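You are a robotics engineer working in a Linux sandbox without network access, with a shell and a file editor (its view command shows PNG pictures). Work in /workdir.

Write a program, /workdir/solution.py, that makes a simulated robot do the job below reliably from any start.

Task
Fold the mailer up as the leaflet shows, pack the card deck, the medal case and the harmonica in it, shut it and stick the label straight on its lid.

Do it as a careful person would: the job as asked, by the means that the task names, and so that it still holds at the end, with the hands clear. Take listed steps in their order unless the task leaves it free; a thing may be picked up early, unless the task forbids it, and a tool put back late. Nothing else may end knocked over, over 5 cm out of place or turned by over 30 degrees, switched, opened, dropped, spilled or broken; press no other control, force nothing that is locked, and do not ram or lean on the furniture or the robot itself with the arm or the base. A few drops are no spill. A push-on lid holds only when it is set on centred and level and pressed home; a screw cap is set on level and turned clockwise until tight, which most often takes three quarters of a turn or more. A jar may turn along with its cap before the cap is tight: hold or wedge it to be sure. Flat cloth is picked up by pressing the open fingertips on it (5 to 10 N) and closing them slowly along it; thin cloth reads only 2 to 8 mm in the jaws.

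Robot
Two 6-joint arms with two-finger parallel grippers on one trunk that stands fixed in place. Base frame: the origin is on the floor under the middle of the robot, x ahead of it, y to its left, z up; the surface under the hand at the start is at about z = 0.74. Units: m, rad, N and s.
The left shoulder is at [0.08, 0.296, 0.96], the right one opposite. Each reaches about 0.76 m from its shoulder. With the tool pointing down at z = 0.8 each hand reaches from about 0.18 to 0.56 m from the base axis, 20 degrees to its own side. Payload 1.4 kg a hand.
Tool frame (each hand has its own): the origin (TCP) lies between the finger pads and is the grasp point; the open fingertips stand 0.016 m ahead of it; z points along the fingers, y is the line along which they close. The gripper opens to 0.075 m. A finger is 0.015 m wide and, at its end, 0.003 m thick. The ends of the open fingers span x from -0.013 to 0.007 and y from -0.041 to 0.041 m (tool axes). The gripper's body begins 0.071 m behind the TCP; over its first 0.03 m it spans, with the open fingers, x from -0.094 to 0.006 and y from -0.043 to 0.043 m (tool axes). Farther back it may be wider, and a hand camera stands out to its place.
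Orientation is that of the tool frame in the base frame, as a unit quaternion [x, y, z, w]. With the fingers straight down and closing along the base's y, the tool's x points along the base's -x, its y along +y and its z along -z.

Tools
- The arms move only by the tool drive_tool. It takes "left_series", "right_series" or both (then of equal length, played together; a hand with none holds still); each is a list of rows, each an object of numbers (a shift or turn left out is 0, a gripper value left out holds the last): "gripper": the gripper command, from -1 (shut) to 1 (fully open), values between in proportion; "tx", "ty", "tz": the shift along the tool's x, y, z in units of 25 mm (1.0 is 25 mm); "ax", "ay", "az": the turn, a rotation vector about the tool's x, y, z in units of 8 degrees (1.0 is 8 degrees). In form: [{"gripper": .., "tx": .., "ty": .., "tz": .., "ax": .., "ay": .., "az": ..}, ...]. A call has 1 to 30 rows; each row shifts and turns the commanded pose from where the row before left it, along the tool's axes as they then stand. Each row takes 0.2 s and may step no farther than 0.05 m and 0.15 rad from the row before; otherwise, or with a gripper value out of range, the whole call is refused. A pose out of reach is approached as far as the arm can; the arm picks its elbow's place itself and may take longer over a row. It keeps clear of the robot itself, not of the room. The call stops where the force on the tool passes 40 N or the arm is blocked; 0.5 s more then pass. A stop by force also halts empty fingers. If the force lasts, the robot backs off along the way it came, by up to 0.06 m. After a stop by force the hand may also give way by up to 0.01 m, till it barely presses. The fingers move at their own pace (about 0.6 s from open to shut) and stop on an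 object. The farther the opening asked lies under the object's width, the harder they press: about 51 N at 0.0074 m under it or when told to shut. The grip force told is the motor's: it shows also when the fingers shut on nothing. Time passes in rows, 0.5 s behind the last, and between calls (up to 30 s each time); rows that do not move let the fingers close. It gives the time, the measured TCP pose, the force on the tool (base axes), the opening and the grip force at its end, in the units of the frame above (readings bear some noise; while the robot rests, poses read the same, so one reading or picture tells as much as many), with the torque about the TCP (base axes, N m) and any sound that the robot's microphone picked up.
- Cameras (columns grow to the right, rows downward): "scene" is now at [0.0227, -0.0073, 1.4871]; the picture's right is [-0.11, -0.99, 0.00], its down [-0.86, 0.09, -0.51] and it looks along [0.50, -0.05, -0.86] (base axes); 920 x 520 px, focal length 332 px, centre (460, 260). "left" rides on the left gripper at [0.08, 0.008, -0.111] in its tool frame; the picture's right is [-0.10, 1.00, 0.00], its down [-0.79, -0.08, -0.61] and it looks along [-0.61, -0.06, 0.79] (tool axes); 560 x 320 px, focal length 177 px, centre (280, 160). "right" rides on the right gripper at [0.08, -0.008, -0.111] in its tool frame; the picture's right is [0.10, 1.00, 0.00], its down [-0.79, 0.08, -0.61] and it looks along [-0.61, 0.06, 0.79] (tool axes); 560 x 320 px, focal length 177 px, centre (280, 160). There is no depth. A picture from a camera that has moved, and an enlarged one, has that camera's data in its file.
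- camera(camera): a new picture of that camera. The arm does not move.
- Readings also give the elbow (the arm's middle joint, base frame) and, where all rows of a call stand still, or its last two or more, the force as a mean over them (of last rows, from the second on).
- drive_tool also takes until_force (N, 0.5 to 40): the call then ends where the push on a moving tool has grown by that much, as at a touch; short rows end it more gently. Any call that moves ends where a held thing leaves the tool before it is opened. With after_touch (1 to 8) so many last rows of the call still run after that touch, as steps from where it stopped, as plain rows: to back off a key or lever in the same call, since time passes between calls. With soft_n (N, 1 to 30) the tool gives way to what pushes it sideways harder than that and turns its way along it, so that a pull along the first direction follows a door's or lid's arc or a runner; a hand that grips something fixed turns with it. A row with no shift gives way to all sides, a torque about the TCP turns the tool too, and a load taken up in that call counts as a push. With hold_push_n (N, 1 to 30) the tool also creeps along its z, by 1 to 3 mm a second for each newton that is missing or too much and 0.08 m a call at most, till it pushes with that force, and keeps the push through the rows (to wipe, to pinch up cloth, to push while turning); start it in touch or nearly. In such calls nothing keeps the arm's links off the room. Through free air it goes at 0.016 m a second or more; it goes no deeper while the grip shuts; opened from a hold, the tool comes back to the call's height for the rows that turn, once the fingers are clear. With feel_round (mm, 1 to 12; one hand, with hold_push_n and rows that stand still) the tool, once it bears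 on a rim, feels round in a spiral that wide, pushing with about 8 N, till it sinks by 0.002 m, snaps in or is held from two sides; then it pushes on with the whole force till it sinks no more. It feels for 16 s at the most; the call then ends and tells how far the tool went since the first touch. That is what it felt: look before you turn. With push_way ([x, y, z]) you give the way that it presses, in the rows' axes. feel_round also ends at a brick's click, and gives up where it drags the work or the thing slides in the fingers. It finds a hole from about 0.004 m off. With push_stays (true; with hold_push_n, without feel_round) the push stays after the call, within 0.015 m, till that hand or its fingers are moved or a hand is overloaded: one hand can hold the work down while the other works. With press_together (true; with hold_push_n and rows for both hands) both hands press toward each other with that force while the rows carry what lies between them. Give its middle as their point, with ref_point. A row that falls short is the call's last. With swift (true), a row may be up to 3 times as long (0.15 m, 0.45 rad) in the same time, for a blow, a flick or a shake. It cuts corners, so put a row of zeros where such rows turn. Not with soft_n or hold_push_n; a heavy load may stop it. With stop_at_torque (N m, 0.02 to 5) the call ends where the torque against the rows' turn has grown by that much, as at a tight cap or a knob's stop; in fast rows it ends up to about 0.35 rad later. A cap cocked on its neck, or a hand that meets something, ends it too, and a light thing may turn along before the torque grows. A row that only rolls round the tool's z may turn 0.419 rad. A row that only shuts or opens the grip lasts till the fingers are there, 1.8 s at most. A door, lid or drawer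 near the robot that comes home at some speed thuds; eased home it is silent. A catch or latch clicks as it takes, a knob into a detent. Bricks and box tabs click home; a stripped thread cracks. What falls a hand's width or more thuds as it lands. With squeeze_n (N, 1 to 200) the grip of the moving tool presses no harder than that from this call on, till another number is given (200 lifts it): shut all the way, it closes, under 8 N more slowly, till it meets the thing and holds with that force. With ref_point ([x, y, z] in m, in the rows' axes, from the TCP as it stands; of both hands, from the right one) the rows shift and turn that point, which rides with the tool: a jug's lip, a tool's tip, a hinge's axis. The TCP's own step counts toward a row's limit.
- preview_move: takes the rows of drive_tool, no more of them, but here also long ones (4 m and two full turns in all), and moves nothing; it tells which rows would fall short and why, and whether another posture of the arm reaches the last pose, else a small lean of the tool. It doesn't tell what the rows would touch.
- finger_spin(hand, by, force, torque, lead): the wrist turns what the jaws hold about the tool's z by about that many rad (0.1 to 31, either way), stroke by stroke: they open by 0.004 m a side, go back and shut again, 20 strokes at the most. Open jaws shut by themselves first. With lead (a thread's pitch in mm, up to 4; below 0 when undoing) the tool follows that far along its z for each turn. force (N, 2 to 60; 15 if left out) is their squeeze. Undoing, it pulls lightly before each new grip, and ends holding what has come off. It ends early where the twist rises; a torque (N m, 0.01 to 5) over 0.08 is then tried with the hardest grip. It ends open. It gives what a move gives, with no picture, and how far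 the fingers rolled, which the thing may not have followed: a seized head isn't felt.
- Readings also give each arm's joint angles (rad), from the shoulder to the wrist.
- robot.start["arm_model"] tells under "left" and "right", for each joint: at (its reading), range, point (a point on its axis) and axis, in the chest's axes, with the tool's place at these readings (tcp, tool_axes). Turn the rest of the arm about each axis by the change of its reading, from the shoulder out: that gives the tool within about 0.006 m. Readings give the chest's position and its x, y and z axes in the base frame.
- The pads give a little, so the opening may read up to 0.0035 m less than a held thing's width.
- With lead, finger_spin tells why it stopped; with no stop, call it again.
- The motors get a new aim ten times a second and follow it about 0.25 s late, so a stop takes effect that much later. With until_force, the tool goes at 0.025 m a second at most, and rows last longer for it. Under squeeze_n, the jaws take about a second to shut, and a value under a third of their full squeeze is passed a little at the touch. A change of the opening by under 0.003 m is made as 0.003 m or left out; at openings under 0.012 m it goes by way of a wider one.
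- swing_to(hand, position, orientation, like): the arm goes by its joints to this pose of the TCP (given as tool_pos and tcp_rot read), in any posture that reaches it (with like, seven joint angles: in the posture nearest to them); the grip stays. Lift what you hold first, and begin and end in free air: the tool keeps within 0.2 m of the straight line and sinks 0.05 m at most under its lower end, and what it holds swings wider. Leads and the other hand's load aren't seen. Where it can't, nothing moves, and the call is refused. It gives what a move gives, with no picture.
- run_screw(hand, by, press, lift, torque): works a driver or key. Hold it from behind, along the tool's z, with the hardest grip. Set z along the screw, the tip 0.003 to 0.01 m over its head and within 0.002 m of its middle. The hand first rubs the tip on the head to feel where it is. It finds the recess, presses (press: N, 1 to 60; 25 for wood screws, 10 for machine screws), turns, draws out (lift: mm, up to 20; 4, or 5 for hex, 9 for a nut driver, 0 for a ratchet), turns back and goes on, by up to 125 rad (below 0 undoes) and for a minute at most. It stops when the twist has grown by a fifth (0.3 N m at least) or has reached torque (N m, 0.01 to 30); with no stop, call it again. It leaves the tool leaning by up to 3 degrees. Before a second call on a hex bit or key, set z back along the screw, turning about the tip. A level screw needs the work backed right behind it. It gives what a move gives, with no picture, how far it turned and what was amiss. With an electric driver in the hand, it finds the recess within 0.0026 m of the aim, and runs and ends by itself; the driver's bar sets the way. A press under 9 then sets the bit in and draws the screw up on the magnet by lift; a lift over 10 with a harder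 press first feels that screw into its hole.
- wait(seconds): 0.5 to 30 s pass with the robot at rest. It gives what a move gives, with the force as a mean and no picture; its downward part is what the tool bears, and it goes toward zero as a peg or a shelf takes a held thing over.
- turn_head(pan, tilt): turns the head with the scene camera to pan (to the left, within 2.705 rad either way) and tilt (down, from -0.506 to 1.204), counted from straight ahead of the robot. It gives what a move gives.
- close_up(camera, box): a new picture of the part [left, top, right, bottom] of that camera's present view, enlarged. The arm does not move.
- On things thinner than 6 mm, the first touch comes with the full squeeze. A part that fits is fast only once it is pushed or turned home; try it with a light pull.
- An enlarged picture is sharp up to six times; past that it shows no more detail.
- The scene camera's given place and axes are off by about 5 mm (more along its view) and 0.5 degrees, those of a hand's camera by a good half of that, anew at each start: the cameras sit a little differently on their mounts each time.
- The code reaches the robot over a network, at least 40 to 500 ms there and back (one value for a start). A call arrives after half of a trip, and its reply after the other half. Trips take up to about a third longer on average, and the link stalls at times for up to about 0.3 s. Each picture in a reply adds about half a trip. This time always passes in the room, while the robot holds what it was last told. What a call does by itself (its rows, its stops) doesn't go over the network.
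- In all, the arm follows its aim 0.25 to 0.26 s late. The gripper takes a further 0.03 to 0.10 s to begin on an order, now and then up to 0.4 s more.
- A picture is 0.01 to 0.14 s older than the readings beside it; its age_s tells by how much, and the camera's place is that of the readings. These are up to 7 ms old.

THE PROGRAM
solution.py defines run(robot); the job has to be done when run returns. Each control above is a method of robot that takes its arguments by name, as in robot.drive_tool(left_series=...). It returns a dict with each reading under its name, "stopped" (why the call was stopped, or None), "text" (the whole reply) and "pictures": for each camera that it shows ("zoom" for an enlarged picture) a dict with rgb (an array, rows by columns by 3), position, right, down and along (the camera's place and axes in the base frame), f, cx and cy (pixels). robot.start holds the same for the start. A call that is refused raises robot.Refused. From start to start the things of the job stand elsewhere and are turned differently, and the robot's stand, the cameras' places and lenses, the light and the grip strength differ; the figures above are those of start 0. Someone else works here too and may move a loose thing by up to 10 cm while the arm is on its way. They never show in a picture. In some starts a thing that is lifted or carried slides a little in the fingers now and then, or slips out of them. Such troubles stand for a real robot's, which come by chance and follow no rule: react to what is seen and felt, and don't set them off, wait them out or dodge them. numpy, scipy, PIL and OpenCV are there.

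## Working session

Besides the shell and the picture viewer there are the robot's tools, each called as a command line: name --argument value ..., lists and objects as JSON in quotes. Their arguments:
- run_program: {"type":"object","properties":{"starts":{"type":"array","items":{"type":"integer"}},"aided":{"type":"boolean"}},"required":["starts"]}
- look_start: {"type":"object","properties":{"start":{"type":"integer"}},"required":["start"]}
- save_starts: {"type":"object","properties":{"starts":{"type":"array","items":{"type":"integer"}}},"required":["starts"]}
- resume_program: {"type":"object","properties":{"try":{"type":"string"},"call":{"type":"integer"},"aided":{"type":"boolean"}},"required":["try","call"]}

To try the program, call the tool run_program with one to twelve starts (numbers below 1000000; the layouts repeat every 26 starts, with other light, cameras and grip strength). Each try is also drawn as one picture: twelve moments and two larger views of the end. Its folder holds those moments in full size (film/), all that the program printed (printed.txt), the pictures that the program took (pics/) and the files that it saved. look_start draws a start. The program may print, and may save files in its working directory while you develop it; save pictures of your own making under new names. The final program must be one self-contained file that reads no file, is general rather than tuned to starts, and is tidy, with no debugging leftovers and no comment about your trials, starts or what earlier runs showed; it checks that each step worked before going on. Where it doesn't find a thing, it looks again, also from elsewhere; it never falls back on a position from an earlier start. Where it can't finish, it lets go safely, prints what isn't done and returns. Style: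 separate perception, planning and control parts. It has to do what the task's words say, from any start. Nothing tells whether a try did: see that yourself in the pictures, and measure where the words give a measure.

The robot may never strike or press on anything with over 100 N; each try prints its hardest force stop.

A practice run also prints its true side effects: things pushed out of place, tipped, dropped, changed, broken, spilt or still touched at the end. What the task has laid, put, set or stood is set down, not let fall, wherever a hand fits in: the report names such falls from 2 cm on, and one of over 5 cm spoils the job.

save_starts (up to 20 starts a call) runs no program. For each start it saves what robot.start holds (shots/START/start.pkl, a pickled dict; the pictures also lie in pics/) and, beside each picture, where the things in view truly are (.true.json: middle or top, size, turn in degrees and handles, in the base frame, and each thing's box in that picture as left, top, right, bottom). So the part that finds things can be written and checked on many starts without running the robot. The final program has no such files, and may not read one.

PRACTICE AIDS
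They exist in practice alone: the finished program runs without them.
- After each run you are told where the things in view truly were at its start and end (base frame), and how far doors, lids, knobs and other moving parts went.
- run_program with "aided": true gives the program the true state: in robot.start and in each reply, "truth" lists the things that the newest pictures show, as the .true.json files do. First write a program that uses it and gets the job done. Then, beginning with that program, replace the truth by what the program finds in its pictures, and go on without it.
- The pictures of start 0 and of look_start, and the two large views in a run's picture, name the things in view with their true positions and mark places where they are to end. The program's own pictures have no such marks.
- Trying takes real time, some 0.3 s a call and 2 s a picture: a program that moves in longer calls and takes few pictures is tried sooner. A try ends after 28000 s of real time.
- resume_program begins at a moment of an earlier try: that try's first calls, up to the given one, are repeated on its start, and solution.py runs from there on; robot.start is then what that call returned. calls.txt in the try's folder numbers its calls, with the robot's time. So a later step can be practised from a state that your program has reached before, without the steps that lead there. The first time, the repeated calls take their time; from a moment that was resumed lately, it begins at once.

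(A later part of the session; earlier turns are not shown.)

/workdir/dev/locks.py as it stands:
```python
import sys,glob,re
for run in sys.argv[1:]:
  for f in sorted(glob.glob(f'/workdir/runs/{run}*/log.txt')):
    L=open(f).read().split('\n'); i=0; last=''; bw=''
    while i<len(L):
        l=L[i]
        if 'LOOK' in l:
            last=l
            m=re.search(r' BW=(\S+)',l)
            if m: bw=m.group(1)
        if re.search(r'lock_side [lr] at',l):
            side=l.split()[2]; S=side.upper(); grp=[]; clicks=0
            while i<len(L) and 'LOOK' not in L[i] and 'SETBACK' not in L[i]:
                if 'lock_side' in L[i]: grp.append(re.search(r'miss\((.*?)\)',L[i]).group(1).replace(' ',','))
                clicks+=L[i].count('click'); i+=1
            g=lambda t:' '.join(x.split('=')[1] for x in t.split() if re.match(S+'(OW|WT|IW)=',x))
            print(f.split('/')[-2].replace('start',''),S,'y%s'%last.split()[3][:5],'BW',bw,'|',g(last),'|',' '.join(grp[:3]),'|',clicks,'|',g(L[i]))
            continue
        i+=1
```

```bash
cd /workdir; grep -E "SETBACK|GAVE|FAILED|STOP|REFUSED|NOWAY" runs/092_*/log.txt | cut -c1-260; python3 dev/locks.py 092
```

```text
runs/092_start53/log.txt:  SETBACK 418 INJECTED take < stick_label take_label halt
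runs/092_start58/log.txt:   STOP 305 stopped in row 16 (left hand): the force on the tool passed its limit at 47 N (the readings are from after the stop); the commanded pose is now the measured one
runs/092_start58/log.txt:  SETBACK 307 a move was stopped: stopped in row 16 (left hand): the force on the tool passed its limit at 47 N (the readings are from after the stop); the commanded pose is now the measured one < send halt
runs/092_start58/log.txt:  SETBACK 377 the left side does not roll < fold_side roll_side roll_side
runs/092_start58/log.txt:  SETBACK 447 the left side does not roll < fold_side roll_side roll_side
runs/092_start59/log.txt:   STOP 77 stopped in row 29 (right hand): the force on the tool passed its limit at 40 N (the readings are from after the stop); the commanded pose is now the measured one
runs/092_start59/log.txt:  SETBACK 79 a move was stopped: stopped in row 29 (right hand): the force on the tool passed its limit at 40 N (the readings are from after the stop); the commanded pose is now the measured one < drag_along send halt
runs/092_start59/log.txt:   STOP 97 stopped in row 16 (left hand): the force on the tool passed its limit at 40 N (the readings are from after the stop); the commanded pose is now the measured one
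runs/092_start59/log.txt:  SETBACK 99 a move was stopped: stopped in row 16 (left hand): the force on the tool passed its limit at 40 N (the readings are from after the stop); the commanded pose is now the measured one < drag_along send halt
runs/092_start59/log.txt:   STOP 334 stopped in row 17 (left hand): the force on the tool passed its limit at 46 N (the readings are from after the stop); the commanded pose is now the measured one
runs/092_start59/log.txt:  SETBACK 336 a move was stopped: stopped in row 17 (left hand): the force on the tool passed its limit at 46 N (the readings are from after the stop); the commanded pose is now the measured one < send halt
runs/092_start59/log.txt:  SETBACK 509 INJECTED take < stick_label take_label halt
runs/092_start61/log.txt:   STOP 322 stopped in row 18 (left hand): the force on the tool passed its limit at 40 N (the readings are from after the stop); the commanded pose is now the measured one
runs/092_start61/log.txt:  SETBACK 324 a move was stopped: stopped in row 18 (left hand): the force on the tool passed its limit at 40 N (the readings are from after the stop); the commanded pose is now the measured one < send halt
runs/092_start61/log.txt:  SETBACK 394 the left side does not roll < fold_side roll_side roll_side
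runs/092_start61/log.txt:  SETBACK 464 the left side does not roll < fold_side roll_side roll_side
runs/092_start61/log.txt:  SETBACK 534 the left side does not roll < fold_side roll_side roll_side
runs/092_start61/log.txt:  SETBACK 604 the left side does not roll < fold_side roll_side roll_side
runs/092_start61/log.txt:GAVE UP 7 the left side does not roll
runs/092_start63/log.txt:   STOP 293 stopped in row 17 (left hand): the force on the tool passed its limit at 40 N (the readings are from after the stop); the commanded pose is now the measured one
runs/092_start63/log.txt:  SETBACK 295 a move was stopped: stopped in row 17 (left hand): the force on the tool passed its limit at 40 N (the readings are from after the stop); the commanded pose is now the measured one < send halt
runs/092_start63/log.txt:  SETBACK 365 the left side does not roll < fold_side roll_side roll_side
runs/092_start63/log.txt:  SETBACK 435 the left side does not roll < fold_side roll_side roll_side
runs/092_start63/log.txt:  SETBACK 505 the left side does not roll < fold_side roll_side roll_side
runs/092_start63/log.txt:  SETBACK 575 the left side does not roll < fold_side roll_side roll_side
runs/092_start63/log.txt:GAVE UP 7 the left side does not roll
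runs/092_start65/log.txt:   STOP 317 stopped in row 18 (left hand): the force on the tool passed its limit at 41 N (the readings are from after the stop); the commanded pose is now the measured one
runs/092_start65/log.txt:  SETBACK 319 a move was stopped: stopped in row 18 (left hand): the force on the tool passed its limit at 41 N (the readings are from after the stop); the commanded pose is now the measured one < send halt
runs/092_start65/log.txt:  SETBACK 389 the left side does not roll < fold_side roll_side roll_side
runs/092_start65/log.txt:  SETBACK 459 the left side does not roll < fold_side roll_side roll_side
runs/092_start65/log.txt:  SETBACK 529 the left side does not roll < fold_side roll_side roll_side
runs/092_start65/log.txt:  SETBACK 599 the left side does not roll < fold_side roll_side roll_side
runs/092_start65/log.txt:GAVE UP 7 the left side does not roll
runs/092_start66/log.txt:   STOP 331 stopped in row 18 (left hand): the force on the tool passed its limit at 49 N (the readings are from after the stop); the commanded pose is now the measured one
runs/092_start66/log.txt:  SETBACK 333 a move was stopped: stopped in row 18 (left hand): the force on the tool passed its limit at 49 N (the readings are from after the stop); the commanded pose is now the measured one < send halt
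runs/092_start66/log.txt:  SETBACK 403 the left side does not roll < fold_side roll_side roll_side
runs/092_start66/log.txt:  SETBACK 473 the left side does not roll < fold_side roll_side roll_side
runs/092_start66/log.txt:  SETBACK 543 the left side does not roll < fold_side roll_side roll_side
runs/092_start66/log.txt:  SETBACK 613 the left side does not roll < fold_side roll_side roll_side
runs/092_start66/log.txt:GAVE UP 7 the left side does not roll
runs/092_start73/log.txt:   STOP 224 stopped in row 16 (right hand): the force on the tool passed its limit at 60 N (the readings are from after the stop); the commanded pose is now the measured one
runs/092_start73/log.txt:  SETBACK 226 a move was stopped: stopped in row 16 (right hand): the force on the tool passed its limit at 60 N (the readings are from after the stop); the commanded pose is now the measured one < send halt
runs/092_start73/log.txt:  SETBACK 247 the right arm would meet the robot's body < fold_wall_over go_under tr travel glide
runs/092_start73/log.txt:   NOWAY slack 0.41 [ 0.21 -0.27  2.21  1.07  1.62  0.03] [-1.33  0.28  2.64  0.15  1.02  0.16] 0.0319
runs/092_start73/log.txt:  SETBACK 261 the right hand has no clear way < fold_long_walls fold_wall_over fold_wall_over go_under tr travel
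runs/092_start73/log.txt:   NOWAY slack 0.33 [ 0.21 -0.27  2.21  1.07  1.62  0.03] [-1.49  0.23  2.73  0.22  1.01 -0.04] 0.0319
runs/092_start73/log.txt:   STOP 286 stopped in row 18 (right hand): the arm was blocked; the commanded pose is now the measured one
runs/092_start73/log.txt:  SETBACK 288 a move was stopped: stopped in row 18 (right hand): the arm was blocked; the commanded pose is now the measured one < send halt
runs/092_start73/log.txt:   STOP 314 stopped in row 2 (right hand): the held thing left the tool; the commanded pose is now the measured one
runs/092_start73/log.txt:  SETBACK 316 a move was stopped: stopped in row 2 (right hand): the held thing left the tool; the commanded pose is now the measured one < send halt
runs/092_start73/log.txt:GAVE UP 6 a move was stopped: stopped in row 2 (right hand): the held thing left the tool; the commanded pose is now the measured one
runs/092_start76/log.txt:   STOP 328 stopped in row 17 (left hand): the force on the tool passed its limit at 70 N (the readings are from after the stop); the commanded pose is now the measured one
runs/092_start76/log.txt:  SETBACK 330 a move was stopped: stopped in row 17 (left hand): the force on the tool passed its limit at 70 N (the readings are from after the stop); the commanded pose is now the measured one < send halt
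runs/092_start76/log.txt:  SETBACK 400 the left side does not roll < fold_side roll_side roll_side
092_52 R y0.105 BW 80(81) | 48 50 20(27) | 2,2,-4 1,-1,-2 -2,3,1 | 2 | 89(90) 86(95) 86(85)
092_52 L y0.001 BW 87 | 49 47 11(12) | -4,-2,-4 -2,-3,-5 -0,5,2 | 2 | 90(90) 90(95) 95(85)
092_53 R y0.016 BW 81(81) | 48 48 18(28) | 2,-1,-3 2,-3,-2 1,2,-0 | 2 | 91(90) 86(95) 86(85)
092_53 L y0.000 BW 88 | 49 46 12(9) | -2,-1,-4 -1,-3,-5 1,4,2 | 2 | 88(90) 87(95) 87(85)
092_54 R y-0.00 BW 78(78) | 49 48 19(29) | 2,-1,-5 1,-2,-3 -2,1,-1 | 0 | 52(52) 49(46) 64(67)
092_54 R y0.000 BW 78(78) | 52(52) 49(46) 64(67) | 1,2,-1 1,-0,1 -2,2,0 | 2 | 92(90) 69(95) 69(85)
092_54 R y0.001 BW 78(78) | 92(90) 69(95) 69(85) | -1,0,1 -0,-1,2 -2,2,1 | 0 | 89(90) 85(95) 85(85)
092_54 L y0.002 BW 88 | 48 50 13(12) | -2,-2,-4 -1,-3,-5 0,6,4 | 2 | 89(90) 86(95) 85(85)
092_58 R y0.059 BW 80(81) | 48 49 17(27) | 2,1,-4 1,-2,-3 1,5,-1 | 2 | 89(90) 85(95) 88(85)
092_58 L y-0.00 BW 90 | 61 37 7(1) | -9,-4,-6 -9,-3,-7 | 2 | 
092_58 L y0.001 BW 87 | 89 77(94) 25 | 0,-1,0 -3,1,1 -1,4,1 | 0 | 89(90) 87(95) 87(85)
092_59 R y-0.00 BW 82(81) | 48 46 13(17) | 3,-1,-4 1,-3,-4 -1,7,5 | 2 | 90(90) 87(95) 85(85)
092_59 L y0.000 BW 87 | 49 44 11 | -3,-3,-5 -2,-4,-6 | 2 | 
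092_59 L y0.001 BW 89 | 90 80(94) 25 | -1,1,-0 -2,1,1 -1,5,2 | 0 | 89(90) 86(95) 85(84)
092_61 R y-0.00 BW 82(81) | 48 51 18(23) | 2,0,-3 2,-1,-2 1,5,0 | 2 | 89(90) 84(95) 85(85)
092_61 L y-0.00 BW 87 | 49 44 12(10) | -3,-3,-4 -2,-4,-6 | 2 | 
092_63 R y-0.00 BW 83(81) | 48 52 11(25) | 3,-0,-4 2,-2,-2 -0,3,-0 | 2 | 90(90) 90(95) 89(85)
092_63 L y0.001 BW 88 | 49 50 9(9) | -1,-4,-4 -0,-4,-5 | 2 | 
092_65 R y0.059 BW 81(81) | 49 49 22(26) | -1,1,-4 1,-2,-2 -1,1,-2 | 2 | 90(90) 87(95) 88(85)
092_65 L y0.002 BW 88 | 48 48 10(8) | -4,-3,-4 -2,-3,-5 | 2 | 
092_66 R y-0.00 BW 82(81) | 49 50 17(24) | 1,0,-3 2,-2,-2 -1,4,1 | 2 | 90(90) 85(95) 85(85)
092_66 L y0.002 BW 88 | 46 41 15 | -4,-2,-5 -2,-2,-6 | 2 | 
092_72 R y-0.00 BW 80(81) | 48 48 14(22) | 2,-0,-4 1,-1,-3 -0,5,0 | 0 | 52(52) 50(45) 63(68)
092_72 R y-0.00 BW 80(81) | 52(52) 50(45) 63(68) | 1,2,-0 1,1,1 -1,5,0 | 2 | 89(90) 87(95) 86(85)
092_72 L y0.003 BW 87 | 48 44 10 | -3,-3,-6 -2,-3,-6 1,7,4 | 2 | 89(90) 88(95) 87(85)
092_73 R y-0.00 BW 80(80) | 48 54 9(25) | 4,-3,-6 3,-4,-5 | 0 | 
092_73 R y-0.02 BW 64(62) |  | 20,-29,-50 24,-54,-60 | 0 | 
092_76 R y-0.00 BW 79(81) | 48 51 12(25) | 3,-0,-3 2,-1,-1 -0,4,-0 | 2 | 90(90) 86(95) 84(85)
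092_76 L y0.004 BW 86 | 51 42 15(12) | -3,-1,-4 -2,-3,-5 | 0 | 
092_76 L y0.003 BW 87 | 50 77 36(61) | -1,2,-1 -1,-1,-2 1,4,2 | 2 | 88(90) 95(95) 93(85)
```

```bash
cd /workdir; cat src/g4_walls.py
```

```text
# ======================================================================
# The job: folding the walls
# ======================================================================

def back_off(bench, side, path, out, share=0.7):
    """Let a flap spring back slowly, by going back along its stroke."""
    back = [w.slack() for w in path[::-1]][:int(share * len(path)):2]
    bench.control.move(side, *back, back[-1].but(0.03 * out + 0.03 * EZ), pace=0.02)


def flick_up(bench, side, crease, push):
    """Feel for the table and for a flat flap's edge, and bend the flap so that a finger fits under it."""
    control, hand, path = bench.control, bench.hands[side], flick(bench.mailer, crease, push)
    first, out = path[0].slack(), -unit(path[0].force)
    bench.travel(side, first.but(0.009 * out + 0.014 * EZ))
    control.move(side, first.but(0.009 * out), first.but(0.009 * out, force=-3 * EZ), pace=0.006)
    offset = -hand.miss()[2] * EZ
    control.move(side, *[first.but(offset, force=path[0].force - down * EZ) for down in (3, 0.5)], pace=0.006)
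    offset -= out * np.clip(hand.miss() @ out, -0.01, 0.01)
    control.move(side, *[w.but(offset) for w in path[1:]], pace=0.012)
    control.move(side, path[-3].slack(offset), path[-3].slack(0.03 * out + 0.02 * EZ), pace=0.015)


def go_under(bench, side, path, out):
    """Bring a finger under a raised edge and go along a stroke from there."""
    bench.travel(side, path[0].slack(0.025 * out + 0.004 * EZ))
    bench.control.move(side, path[0].slack(0.01 * out), path[0].slack())
    if -bench.hands[side].miss() @ out > 0.012:
        bench.control.move(side, path[0].slack(0.03 * out + 0.01 * EZ))
        raise Setback("a finger does not get under the card")
    bench.control.move(side, *path, pace=0.013)


def hold_down(bench, side, spots, force, shapes, stroke, opening=0):
    """Press the card down at one of some spots, clear of the mailer's shapes and of the other hand's stroke.

    If the other hand holds the card now, it lets go only after this one has taken over."""
    spots, partner = place(bench.mailer.pose, [(x, y, CARD / 2) for x, y in spots]), bench.hands[OTHER[side]]
    taking_over = bool(partner.goal.force.any())
    others = postures_on(partner, stroke) + partner.postures() * taking_over
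    hold, margin = plan_hold(bench.room, side, spots, some(shapes, 10), others, force, opening)
    if opening and margin < 0.004:
        hold, margin = plan_hold(bench.room, side, spots, some(shapes, 10), others, force, 0)
    if hold is None:
        raise Setback("the mailer cannot be held down")
    if not taking_over:
        bench.park(partner.side)
    bench.press(side, hold)
    if taking_over:
        bench.release(partner.side)


def free_wing(bench, height):
    """Flick the left wing off the table till it rests at least so high."""
    mailer, hand = bench.mailer, bench.hands["right"]
    if edge_height(mailer, "back wall") > height:
        return
    hold_down(bench, "right", [(-0.03, 0.03), (-0.025, 0.015), (-0.02, 0)], 18, raising(mailer)[:11], flick(mailer, "back wall", 7))
    bench.control.move("right", hand.goal.but(force=hand.goal.force + mailer.way(0, 1, 0) * 2.5))
    for attempt in range(8):
        flick_up(bench, "left", "back wall", (7, 8, 6)[attempt % 3])
        bench.look({"back wall": (10, 8), "lid": (2, 4)}, ["left"])
        if edge_height(bench.mailer, "back wall") > 0.012:
            return bench.release("right")
    raise Setback("the back wall does not come off the table")


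def lift_front_wall(bench):
    """The front wall is too stiff to be flicked: it is held down while the rest is rocked up, and then let go."""
    for attempt in range(4):
        if bench.mailer.angles["front wall"] > 10 - attempt:
            return
        free_wing(bench, 0.012 + 0.006 * attempt)
        mailer, out = bench.mailer, bench.mailer.way(0, 1, 0)
        shapes = rocking(mailer)
        path = wing_lift(shapes, "front wall")
        hold_down(bench, "right", [(x, -0.098) for x in (-0.03, 0, 0.03)], 16, shapes, path)
        bench.room.mailer = shapes[0]
        go_under(bench, "left", path, out)
        back_off(bench, "left", path, out)
        bench.room.mailer = mailer.on_front_wall(28)
        bench.park("left")
        bench.release("right", 0.004)
        bench.room.mailer = mailer
        bench.look({"base": (4, 5), "front wall": (18, 8), "back wall": (mailer.angles["back wall"], 8)}, ["right"], 0.007)
    raise Setback("the front wall does not lift")


def lift_back_wall(bench):
    for attempt in range(4):
        if bench.mailer.angles["back wall"] > 20:
            return
        free_wing(bench, 0.012 + 0.006 * attempt)
        shapes, out = raising(bench.mailer), bench.mailer.way(0, 1, 0)
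        path = wing_lift(shapes, "back wall")
        hold_down(bench, "right", [(x, y) for x in (-0.02, 0.02) for y in (-0.025, -0.005)], 18, shapes, path)
        go_under(bench, "left", path, out)
        back_off(bench, "left", path, out)
        bench.look({"back wall": (25, 18), "front wall": (bench.mailer.angles["front wall"], 6)}, ["left"])
        bench.release("right")
    raise Setback("the back wall does not lift")


def fold_wall_over(bench, wall, spots, opening):
    """One hand shoves the wall over while the other holds the mailer down at one of some spots."""
    side, mailer, out = WALL_HANDS[wall], bench.mailer, bench.mailer.way(*PANELS[wall].outward)
    if mailer.angles[wall] > 65:
        return
    shapes = [mailer.folded({wall: angle}) for angle in np.linspace(mailer.angles[wall], 142, 10)]
    hold_down(bench, OTHER[side], spots, 19, shapes, wall_overfold(mailer, wall), opening)
    if bench.tipped > 3:
        bench.look({name: (mailer.angles[name], 6) for name in ("front wall", "back wall", "lid")}, slid=0.008)
    for _ in range(3):
        path = wall_overfold(bench.mailer, wall)
        go_under(bench, side, path, out)
        bench.control.wait(20)
        back_off(bench, side, path, out)
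        bench.look({wall: (80, 15), **({"lid": (5, 8)} if wall == "back wall" else {})}, [side], 0.008)
        if bench.mailer.angles[wall] > 65:
            return
    raise Setback(f"the {wall} does not stay up")


def fold_long_walls(bench):
    """Till its back wall is up, the mailer would tip over onto its lid; so the hands hold it down by turns."""
    lift_front_wall(bench)
    lift_back_wall(bench)
    fold_wall_over(bench, "front wall", [(x, y) for x in (-0.02, 0) for y in (0.03, 0.045)], 0)
    fold_wall_over(bench, "back wall", [(0.18, 0), (0.195, 0), (0.21, 0), (0.19, 0.015)], 0.06)
    for side, hand in bench.hands.items():
        if hand.goal.force.any():
            bench.release(side)


def slide_box(bench, grips, goal):
    """Take the box by its front wall, with one of some grips, and slide it to a goal; gives the grip."""
    bench.stand_back()
    bench.look({wall: (min(bench.mailer.angles[wall], 88), 6) for wall in WALL_HANDS}, slid=0.01)
    stages = stages_to(bench.mailer.folded({"front wall": 88}), goal)
    side, tilt = plan_box_grip(bench.room, grips, stages)
    bench.pinch(**{side: wall_pinch(bench.mailer, side, tilt=tilt)})
    bench.control.move(side, *[wall_pinch(stage, side, tilt=tilt) for stage in stages], pace=0.012)
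    bench.room.mailer = stages[-1]
    return side, tilt


def hold_box_at(bench, side, goal):
    """Bring the box to a goal and hold it down there by its front wall, with the arm well out of the other one's way."""
    grip = slide_box(bench, box_grips([side, OTHER[side]]), goal)
    if grip != (side, HOLD_TILT):
        bench.let_go(grip[0])
        slide_box(bench, [(side, HOLD_TILT)], goal)
    bench.control.move(side, bench.hands[side].goal.but(force=-15 * EZ), pace=0.012)
    bench.look({"front wall": (88, 6)}, slid=0.008)


def fold_ear(bench, side, ear):
    for _ in range(3):
        if bench.mailer.angles[ear] > 76:
            return
        path, _ = plan_pokes(bench.room, side, ear_touches(bench.mailer, ear))
        if path is None:
            break
        back, out = -path[0].axes[:, 2], bench.mailer.way(SIGN[side], 0, 0)
        bench.travel(side, stand_off(bench.room, side, path[0], [0.03 * back + 0.01 * EZ, 0.025 * (out + EZ), 0.015 * back, 0.01 * out]))
        bench.control.move(side, *path, pace=0.01)
        bench.control.wait(10)
        easing = [w.slack() for w in path[:len(path) // 3 - 1:-2]]
        bench.control.move(side, *easing, easing[-1].drawn_back(0.03).but(0.02 * EZ), pace=0.015)
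        bench.look({ear: (80, 20), "back wall": (bench.mailer.angles["back wall"], 6)}, [side])
    if bench.mailer.angles[ear] <= 76:
        raise Setback(f"the {ear} does not stay in")


def straighten_back_wall(bench, side):
    mailer, ear = bench.mailer, side + " back ear"
    bench.pinch(0.026, **{side: ear_pinch(mailer, side, mailer.angles["back wall"], mailer.angles[ear], 0)})
    bench.control.move(side, ear_pinch(mailer, side, 93, 92, 0).but(force=1.5 * mailer.way(0, -1, -1)), pace=0.01)
    bench.control.wait(10)
    bench.control.move(side, ear_pinch(mailer, side, 85, 88, 0))
    bench.let_go(side, opening=0.026)
    bench.look({"back wall": (85, 6), ear: (85, 8)}, [side])


def expect_side(side, angles, spreads):
    return {side + part: pair for part, pair in zip(ROLL, zip(angles, spreads))}


def roll_side(bench, side):
    """Lift a side and bend its top over the ears, so that it stays well bent when it springs back."""
    out, crease = bench.mailer.way(SIGN[side], 0, 0), side + " outer wall"
    for attempt in range(6):
        if roll_angle(bench.mailer, side) > 90 and bench.mailer.angles[side + " wall top"] > 35:
            return
        if edge_height(bench.mailer, crease) < 0.015 + 0.005 * attempt:
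            flick_up(bench, side, crease, 4 + attempt % 3 / 2)
            bench.look(expect_side(side, (8, 3, 3), (8, 7, 7)), [side])
        if edge_height(bench.mailer, crease) > 0.01:
            path = side_roll(bench.mailer, side)
            go_under(bench, side, path, out)
            bench.control.wait(12)
            last = path[-1].slack()
            bench.control.move(side, last, last.but(0.03 * EZ - 0.01 * out), last.but(0.11 * EZ), pace=0.015)
            bench.look(expect_side(side, (45, 45, 15), (18, 20, 12)), [side])
    raise Setback(f"the {side} side does not roll")


def side_closed(mailer, side):
    return mailer.angles[side + " outer wall"] > 80 and roll_angle(mailer, side) > 245


def lock_side(bench, side):
    """Close the rolled side round the ears and press its tabs home; they go in only once the jaws ease off."""
    control, (around, shut, palm, leant) = bench.control, side_closing(bench.mailer, side)
    if side_closed(bench.mailer, side):
        path = [shut.drawn_back(depth, opening=around.opening) for depth in (0.05, 0)]
    else:
        path = [*side_clasp(bench.mailer, side), around]
    bench.travel(side, path[0].drawn_back(0.045))
    control.move(side, *path)
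    control.move(side, *[shut] * 5, pace=0.004)
    for play in (0.0015, 0.002, 0.003):
        eased = palm.but(opening=bench.hands[side].opening + play, force=-24 * EZ)
        control.move(side, *[palm.but(force=-force * EZ) for force in (8, 16, 24)], *[eased] * 5)
        if control.clicks >= 2:
            break
        control.move(side, *[palm.but(force=-3 * EZ)] * 5)
    free = leant.but(opening=around.opening)
    control.move(side, control.hands[side].goal.but(force=-3 * EZ), *[leant.but(force=-force * EZ) for force in (3, 3, 12, 24, 24)],
                 *[free.but(force=-24 * EZ)] * 3, free, free.but(0.01 * EZ), free.but(0.09 * EZ), pace=0.012)
    bench.look(expect_side(side, (85, 85, 85), (15, 15, 15)), [side])


def fold_side(bench, side):
    """Fold in a side's two ears and roll its double wall over them, till its two tabs have clicked home."""
    if min(bench.mailer.angles[wall] for wall in WALL_HANDS) < 55:
        fold_long_walls(bench)
    hold_box_at(bench, OTHER[side], bench.stations[side])
    if roll_angle(bench.mailer, side) < 45:
        for ear in (" back ear", " front ear"):
            fold_ear(bench, side, side + ear)
        if bench.mailer.angles["back wall"] < 81:
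            straighten_back_wall(bench, side)
        bench.control.clicks = 0
    for _ in range(3):
        if not side_closed(bench.mailer, side):
            roll_side(bench, side)
        lock_side(bench, side)
        if side_closed(bench.mailer, side) and bench.control.clicks >= 2:
            break
    if not side_closed(bench.mailer, side):
        raise Setback(f"the {side} side does not lock")
    bench.let_go(OTHER[side])
```

```bash
cd /workdir; grep -n "STOP 322" -B22 -A30 runs/092_start61/log.txt | cut -c1-250
```

```text
171-  plan_pokes  left m8
172-   288 fold_ear l at(-62 33 13) miss(1 -2 2) F(1 1 -0) w0
173-   290 fold_ear l at(-146 26 59) miss(1 -1 -0) F(0 0 0) w0
174-  LOOK 292 0.425 0.000 -90.0 e+11,+2,-0.0 w0.04 BW=88 LBE=81(81) RFE=86(90) RWT=84(95)
175-  plan_pokes  left m9
176-   295 fold_ear l at(-61 -37 13) miss(-0 6 4) F(1 -1 0) w0
177-   297 fold_ear l at(-149 -43 54) miss(1 1 0) F(0 0 -0) w0
178-  LOOK 299 0.422 0.000 -90.2 e+7,+1,-0.2 w0.04 BW=87 LFE=84(87) RFE=86(90) RBE=83(90) RWT=85(95)
179-CHECKPOINT 7_roll 299 pics 71 t 761 cpu 62
180-   302 flick_up l at(-258 -2 -4) miss(0 2 3) F(-0 0 -3) w50
181-   303 flick_up l at(-244 -2 -4) miss(-5 2 -1) F(3 0 -1) w51
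182-   304 flick_up l at(-203 -3 91) miss(-7 3 2) F(2 0 0) w51
183-   305 flick_up l at(-259 -0 97) miss(2 0 1) F(-0 -0 2) w50
184-  LOOK 307 0.423 -0.000 -90.2 e+8,+1,-0.2 w0.04 LOW=5 LWT=1(2) LIW=1(-0) RFE=86(90) RBE=83(90) RWT=85(95)
185-   310 go_under l at(-242 -1 1) miss(-0 1 1) F(0 1 -1) w48
186-   312 go_under l at(-68 -0 65) miss(3 0 -2) F(-1 1 -6) w40
187-   314 roll_side l at(-65 0 173) miss(0 -0 0) F(-0 -0 1) w40
188-  LOOK 316 0.422 -0.000 -90.3 e+7,+2,-0.3 w0.02 LOW=49 LWT=44 LIW=12(10) RFE=86(90) RBE=83(90) RWT=84(95)
189-   320 lock_side l at(-81 27 20) miss(-3 -3 -4) F(0 1 -2) w36
190-   321 lock_side l at(-93 28 22) miss(-2 -4 -6) F(0 1 -2) w9
191-   TEXT 322 heard: click, click
192-   TEXT 322 stopped in row 18 (left hand): the force on the tool passed its limit at 40 N (the readings are from after the stop); the commanded pose is now the measured one
193:   STOP 322 stopped in row 18 (left hand): the force on the tool passed its limit at 40 N (the readings are from after the stop); the commanded pose is now the measured one
194-  SETBACK 324 a move was stopped: stopped in row 18 (left hand): the force on the tool passed its limit at 40 N (the readings are from after the stop); the commanded pose is now the measured one < send halt
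195-   325 let_go l at(-92 26 16) miss(-0 0 0) F(-0 -0 0) w33
196-   326 let_go l at(-93 -7 53) miss(1 -0 0) F(-0 -1 1) w33
197-   327 let_go r at(48 -58 47) miss(-1 -0 0) F(0 -0 0) w18
198-   328 let_go r at(81 -59 85) miss(-0 -1 -1) F(0 -0 1) w18
199-  LOOK 334 0.424 -0.002 -90.5 e+8,+1,+0.5 w0.02 FW=90 BW=88 LFE=81(90) LBE=81 LOW=89 LWT=24(93) LIW=-2 RFE=86(90) RWT=85(94)
200-  LOOK 335 0.424 -0.002 -90.4 e+8,+1,+0.6 w0.01 FW=89 BW=88 LFE=81(90) LBE=81 LOW=90 LWT=12(93) LIW=-5 RFE=86(90) RWT=85(94)
201-  LOOK 336 0.424 -0.002 -90.4 e+8,+1,+0.6 w0.04 FW=89 BW=88 LFE=82(90) LBE=81 LOW=90 LWT=11(93) LIW=-4 RFE=86(90) RWT=85(94)
202-  LOOK 337 0.424 -0.002 -90.4 e+8,+2,+0.6 w0.04 FW=89 BW=88 LFE=81(90) LBE=81 LOW=88 LWT=14(93) LIW=-4 RFE=86(90) RWT=85(94)
203-  LOOK 340 0.424 -0.002 -90.3 e+8,+1,+0.7 w0.02 FW=90 BW=88 LFE=80(90) LWT=14(93) LIW=-4(87) RFE=86(90) RWT=86(94)
204-   343 pinch r at(55 -59 60) miss(-0 0 0) F(-1 0 -1) w3
205-   344 slide_box r at(54 -61 60) miss(-0 2 0) F(-0 0 -1) w3
206-   345 hold_box_at r at(57 -64 58) miss(-2 3 3) F(-1 0 -15) w3
207-  LOOK 346 0.424 0.000 -90.1 e+8,+1,-0.1 w0.03 FW=88(89) LID=3(-0) LFE=80(90) LIW=-4(87) RFE=86(90) RWT=86(94)
208-CHECKPOINT 7_roll 346 pics 82 t 869 cpu 71
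209-   349 go_under l at(-93 -0 133) miss(0 0 1) F(1 1 -1) w48
210-   350 go_under l at(-82 -18 46) miss(17 18 16) F(-1 0 -1) w40
211-   352 roll_side l at(-65 -0 173) miss(-0 0 -0) F(-0 -0 0) w40
212-  LOOK 354 0.424 -0.000 -90.0 e+8,+1,+0.0 w0.01 LID=3(-1) LOW=88 LWT=17(93) LIW=4 RFE=86(90) RWT=86(94)
213-   357 go_under l at(-84 -1 131) miss(1 1 0) F(0 0 -0) w48
214-   358 go_under l at(-82 -19 46) miss(17 19 17) F(-0 1 -2) w40
215-   360 roll_side l at(-65 -0 172) miss(0 0 0) F(-0 -0 1) w40
216-  LOOK 362 0.424 -0.000 -90.0 e+8,+1,+0.0 w0.02 LID=2(-1) LOW=87 LWT=14(93) LIW=3 RFE=86(90) RWT=87(94)
217-   365 go_under l at(-91 -1 133) miss(1 1 1) F(0 0 0) w48
218-   366 go_under l at(-82 -19 46) miss(17 19 17) F(-0 0 -1) w40
219-   368 roll_side l at(-65 -0 172) miss(-0 0 1) F(-0 -1 2) w40
220-  LOOK 370 0.423 -0.000 -90.0 e+7,+1,-0.0 w0.02 LID=2(-1) LOW=88 LWT=17(93) LIW=4 RFE=86(90) RWT=87(94)
221-   373 go_under l at(-84 -1 131) miss(1 1 1) F(0 0 -0) w48
222-   374 go_under l at(-82 -19 46) miss(17 19 17) F(-1 -0 0) w40
223-   376 roll_side l at(-65 -0 172) miss(0 0 1) F(-0 -1 2) w40
```

```bash
cd /workdir; cat src/f_control.py; cat src/h_run.py; cat src/g1_bench.py
```

```text
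# ======================================================================
# Control
# ======================================================================

class Setback(Exception):
    """A step did not go as planned."""


class Hand:
    """One arm's model, what it was last told and what it last read."""

    def __init__(self, start, side):
        self.side = side
        self.arm = Arm(start, side)
        self.barred = []
        self.read(start)
        self.adopt_reading()

    def read(self, reply):
        axes = Rotation.from_quat(reply[self.side + "_tcp_rot"]).as_matrix()
        self.read_pose = frame(axes, reply[self.side + "_tool_pos"])
        self.q = self.arm.solve(self.read_pose)[0]
        self.opening = reply[self.side + "_width"]

    def adopt_reading(self):
        self.command = self.read_pose
        self.aim = self.q
        self.lead = np.zeros(6)
        self.goal = Waypoint(self.pose[:3, :3], place(self.pose, TIP), opening=self.opening)

    @property
    def pose(self):
        return self.arm.true_tool(self.q)

    def postures(self):
        """Joint angles and opening, as they are and as they are commanded."""
        return [(self.q, self.opening), (self.arm.solve(self.command)[0], self.opening)]

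    def from_barred(self, q):
        """A margin (m) from the postures in which the robot has found the arm too near its body."""
        return np.min([0.05 * np.linalg.norm(q - barred, axis=-1) - 0.02 for barred in self.barred] + [1 + 0 * q[..., 0]], axis=0)

    def body_gap(self, q):
        centres, radii = self.arm.spheres(q, self.opening)
        return np.min(np.minimum(PLATFORM.distance(centres), TRUNK.distance(centres)) - radii)

    def here(self):
        """The goal without its force, at the place that the tool has got to."""
        return self.goal.slack(-self.miss())

    def miss(self):
        """From where the goal's tool point is to where it should be."""
        return self.goal.target - place(self.pose, self.goal.point)

    def force(self):
        """The force that the tool exerts, from how far the soft joints trail their command."""
        torques = JOINT_STIFFNESS * (self.arm.solve(self.command)[0] - self.q)
        J = self.arm.jacobian(self.q, self.goal.point)[:3]
        weights = 1 / (JOINT_STIFFNESS * JOINT_LAG)
        return np.linalg.lstsq(J.T * weights[:, None], torques * weights, rcond=None)[0]

    def command_for(self, q, push):
        """The tool pose to command for the next joint aim: ahead of it by the joints' friction."""
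        self.lead = np.clip(self.lead + 2 * (q - self.aim), -JOINT_LAG, JOINT_LAG)
        self.aim = q
        return self.arm.tool(q + push + self.lead)

    def motor_aims(self, waypoints):
        """Joint angles at the waypoints, and what is added to them to exert the waypoints' forces."""
        q, _ = self.arm.reach(np.array([w.pose for w in waypoints]))
        J = [self.arm.jacobian(angles, w.point)[:3] for angles, w in zip(q, waypoints)]
        return q, np.array([j.T @ w.force for j, w in zip(J, waypoints)]) / JOINT_STIFFNESS


class Controller:
    """Turns waypoints into rows for the robot."""

    def __init__(self, robot):
        self.robot = robot
        self.hands = {side: Hand(robot.start, side) for side in SIDES}
        self.settings = {}
        self.clicks = 0

    def take(self, reply):
        self.clicks += sum(line.count("click") for line in reply["text"].splitlines() if line.startswith("heard"))
        for hand in self.hands.values():
            hand.read(reply)
        return reply

    def wait(self, seconds):
        self.take(self.robot.wait(seconds=seconds))

    def follow(self, pace=0.008, **paths):
        """Lead each named hand through its waypoints; `pace` is the longest step (m) in 0.2 s."""
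        count = max(len(path) for path in paths.values())
        fine = {side: [] for side in paths}
        for i in range(count):
            legs = {}
            for side, path in paths.items():
                begin = fine[side][-1] if fine[side] else self.hands[side].goal
                legs[side] = (begin, path[min(i, len(path) - 1)])
            steps = max(self.steps_for(side, *leg, pace) for side, leg in legs.items())
            for side, (begin, end) in legs.items():
                fine[side] += [begin.toward(end, (k + 1) / steps) for k in range(steps)]
        self.play({side: (*self.hands[side].motor_aims(path), path) for side, path in fine.items()})

    def steps_for(self, side, begin, end, pace):
        hand = self.hands[side]
        q, push = hand.motor_aims([begin, end])
        first, last = hand.arm.tool(q + push)
        length = np.linalg.norm(last[:3, 3] - first[:3, 3])
        turn = np.linalg.norm(rotation_vector(first[:3, :3].T @ last[:3, :3]))
        return max(1, int(np.ceil(max(length / pace, turn / min(0.12, 10 * pace)))))

    def play(self, plans):
        """Send joint aims (angles, additions for force, waypoints) to the robot."""
        for side, (q, _, _) in plans.items():
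            if self.hands[side].body_gap(q) < min(0.002, self.hands[side].body_gap(self.hands[side].q) - 0.003):
                raise Setback(f"the {side} arm would meet the robot's body")
        rows = {side: [] for side in plans}
        for aims in zip(*(zip(*plan) for plan in plans.values())):
            hands = [self.hands[side] for side in plans]
            commands = [hand.command_for(q, push) for hand, (q, push, _) in zip(hands, aims)]
            steps = [inverse(hand.command) @ command for hand, command in zip(hands, commands)]
            parts = 1 + int(max(max(np.linalg.norm(step[:3, 3]) / 0.048, np.linalg.norm(rotation_vector(step[:3, :3])) / 0.145)
                                for step in steps))
            if len(rows[hands[0].side]) + parts > 30:
                self.send(rows)
                rows = {side: [] for side in plans}
            for hand, command, step, (_, _, goal) in zip(hands, commands, steps, aims):
                rows[hand.side] += self.rows_for(step, parts, goal.opening)
                hand.command = command
                hand.goal = goal.but(opening=hand.goal.opening if goal.opening is None else goal.opening)
        self.send(rows)

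    def send(self, rows):
        reply = self.take(self.robot.drive_tool(**{side + "_series": rows[side] for side in rows}, **self.settings))
        self.settings = {}
        if reply["stopped"]:
            self.halt(SIDES, "a move was stopped: " + reply["stopped"])
        for side in rows:
            if side + " hand out of reach" in reply["text"] and not self.confirm(side):
                if "the robot's body" in reply["text"]:
                    self.hands[side].barred.append(self.hands[side].aim)
                self.halt(rows, f"the {side} hand does not get there")

    def halt(self, sides, trouble):
        """Leave some hands where they have got to, and give up the move."""
        for side in sides:
            self.hands[side].adopt_reading()
            self.confirm(side)
        raise Setback(trouble)

    @staticmethod
    def rows_for(step, parts, opening):
        turn = rotation_vector(step[:3, :3]) / parts
        rows = []
        for k in range(parts):
            shift = rotation(-k * turn) @ step[:3, 3] / parts
            values = np.r_[shift / 0.025, np.degrees(turn) / 8]
            rows.append(dict(zip(("tx", "ty", "tz", "ax", "ay", "az"), map(float, values))))
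            if opening is not None:
                rows[-1]["gripper"] = float(np.clip(2 * opening / WIDE_OPEN - 1, -1, 1))
        return rows

    def move(self, side, *path, pace=0.008):
        self.follow(pace, **{side: list(path)})

    def glide(self, side, joints, end):
        """Go through free air along straight lines between joint angles, ending at the waypoint `end`."""
        q = [joints[0]]
        for a, b in zip(joints[:-1], joints[1:]):
            steps = int(np.ceil(np.abs((b - a) / [0.08, 0.08, 0.1, 0.14, 0.14, 0.14]).max() + 1e-9))
            q += list(np.linspace(a, b, steps + 1)[1:])
        q = np.array(q[1:])
        self.play({side: (q, 0 * q, [end] * len(q))})

    def confirm(self, side):
        """Restate the command in absolute terms, as the robot alters rows that come too near itself."""
        command = self.hands[side].command
        try:
            self.take(self.robot.swing_to(hand=side, position=command[:3, 3].tolist(),
                                          orientation=Rotation.from_matrix(command[:3, :3]).as_quat().tolist()))
        except self.robot.Refused:
            return False
        return True

    def grip(self, side, force):
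        """Shut the jaws on a thing, pressing no harder than `force` (N)."""
        self.settings = {"squeeze_n": force}
        self.move(side, *[self.hands[side].goal.but(opening=0)] * 6)


# ======================================================================
# The job: its steps
# ======================================================================

def side_creases(side):
    return ["front wall", "back wall"] + [side + part for part in (" front ear", " back ear", *ROLL)]


# Each step goes on from whatever state the mailer is in; the creases are those that it may leave changed.
STEPS = (("find the mailer", find_mailer, None),
         ("calibrate the left arm", lambda bench: calibrate(bench, "left"), None),
         ("calibrate the right arm", lambda bench: calibrate(bench, "right"), None),
         ("make room for the mailer", clear_ground, None),
         ("lay the blank ready", lay_blank, None),
         ("fold the long walls", fold_long_walls, ["base", "front wall", "back wall", "lid"]),
         ("fold the right side", lambda bench: fold_side(bench, "right"), side_creases("right")),
         ("fold the left side", lambda bench: fold_side(bench, "left"), side_creases("left")),
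         ("pack the items", pack, ["lid"]),
         ("shut the lid", shut_lid, ["lid", "tuck flap", *WINGS]),
         ("stick the label on", stick_label, ["lid"]),
         ("press the label down", press_label, ["lid"]),
         ("have the label straight", check_label, ["lid"]))
TRIES = 5


def recover(bench, creases):
    """After a setback: take the hands away and see anew how the mailer and a lost item lie."""
    bench.stand_back()
    if creases:
        find_mailer_again(bench, creases)
    if bench.lost:
        lost, bench.lost = bench.lost, None
        with suppress(Setback):
            find_things(bench, [lost])


def carry_out(bench, step, creases):
    """Try a step till it works; gives what stood in its way the last time, or None."""
    trouble = None
    for _ in range(TRIES):
        try:
            if trouble:
                recover(bench, creases)
            step(bench)
            return None
        except (Setback, bench.robot.Refused) as setback:
            trouble = str(setback)
    return trouble


def run(robot):
    bench = Bench(robot)
    for number, (name, step, creases) in enumerate(STEPS):
        trouble = carry_out(bench, step, creases)
        if trouble:
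            bench.stand_back()
            print(f"Stopped, as {trouble}. Not done: " + "; ".join(name for name, _, _ in STEPS[number:]) + ".")
            return
    print("The mailer is folded, packed, shut and labelled.")


# ======================================================================
# The job: moves and looks that all steps share
# ======================================================================

class Bench:
    """The robot at its table: control, cameras and the picture of the room that they share."""

    def __init__(self, robot):
        self.robot = robot
        self.control = Controller(robot)
        self.hands = self.control.hands
        self.eyes = Eyes(robot, self.hands)
        self.room = Room(self.hands)
        self.tipped = 0
        self.label = None
        self.label_way = None
        self.stations = None
        self.packed = []
        self.lost = None

    @property
    def mailer(self):
        return self.room.mailer

    def travel(self, side, waypoint, margin=0.02, skip=(), exact=True):
        """Take a hand through free air to a waypoint."""
        hand = self.hands[side]
        q, slack = hand.arm.reach(waypoint.pose)
        opening = max(hand.opening, waypoint.opening or 0)
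        routes = (self.room.route(side, hand.aim, q, opening, gap, skip) for gap in (margin, margin / 2, 0.002))
        route = next(filter(None, routes), None) if slack > -0.02 else None
        if route is None:
            raise Setback(f"the {side} hand has no clear way")
        self.control.glide(side, route, waypoint)
        if exact:
            self.control.confirm(side)

    def park(self, side, spot=(0.25, 0.33, 0.92)):
        hand, spot = self.hands[side], np.array(spot) * [1, -SIGN[side], 1]
        parked = Waypoint(poking(hand.arm, spot, 10), spot)
        if not np.allclose(hand.goal.pose, parked.pose, atol=0.002):
            self.travel(side, parked, exact=False)

    def measure(self, expected, hands, slid):
        """The shape that fits new pictures best, and the share of the card that it gets wrong."""
        expected = {"base": (0, 0.1), **expected}
        guess = self.mailer.folded({name: angle for name, (angle, _) in expected.items()})
        spread = np.r_[slid, slid, 500 * slid, [expected.get(name, (0, 3))[1] for name in CREASES]]
        corners = np.concatenate([place(T, PANELS[name].corners) for name, T in guess.frames().items()])
        views = [self.eyes.close_up(corners, 0.02 + 2 * slid)] + [self.eyes.from_hand(side) for side in hands]
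        return fit_mailer(views, guess, spread, self.mailer)

    def look(self, expected=None, hands=(), slid=0.004):
        """Measure the mailer anew; `expected` gives an angle and its spread for creases that may have changed."""
        mailer, wrong = self.measure(expected or {}, hands, slid)
        if wrong > 0.22:
            raise Setback("the mailer does not lie as it should")
        self.room.mailer, self.tipped = mailer.folded({"base": 0}), mailer.angles["base"]

    def press(self, side, waypoint):
        self.travel(side, waypoint.drawn_back(0.04 + 0.1 * np.sin(np.radians(self.tipped))))
        self.control.move(side, waypoint.slack(), waypoint, pace=0.012)

    def release(self, side, pace=0.012):
        """Take a pressing hand off."""
        here = self.hands[side].here()
        self.control.move(side, here.but(0.003 * EZ), here.drawn_back(0.04), pace=pace)

    def pinch(self, opening=0.03, **grips):
        """Shut the jaws of one or both hands on the card."""
        for side, waypoint in grips.items():
            self.travel(side, waypoint.drawn_back(0.045, opening=opening))
        self.control.follow(0.012, **{side: [w.slack(opening=opening)] + [w.slack(opening=0)] * 4 for side, w in grips.items()})
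        if any(not 0.0007 < self.hands[side].opening < 0.006 for side in grips):
            raise Setback("the jaws have missed the card")

    def let_go(self, *sides, opening=0.03):
        self.control.settings = {"squeeze_n": 200}
        places = {side: self.hands[side].here() for side in sides}
        self.control.follow(0.012, **{side: [w] + [w.but(opening=opening)] * 2 for side, w in places.items()})
        self.control.follow(0.012, **{side: [way_out(self.hands[side].arm, w.but(opening=opening))] for side, w in places.items()})

    def stand_back(self):
        """Let go of whatever the hands hold or press on, the one that presses harder last, and park them."""
        engaged = []
        for hand in sorted(self.hands.values(), key=lambda hand: np.linalg.norm(hand.goal.force)):
            hand.arm.load = NO_LOAD
            if self.room.clearance(hand.side, hand.q, hand.opening, skip=["arm", "body"]) < 0.025:
                engaged.append(hand.side)
        for side in engaged * 3:
            if side in engaged:
                with suppress(Setback):
                    self.let_go(side, opening=min(self.hands[side].opening + 0.015, WIDE_OPEN))
                    engaged.remove(side)
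        for side in SIDES * 2:
            if side not in engaged:
                with suppress(Setback):
                    self.park(side)
```

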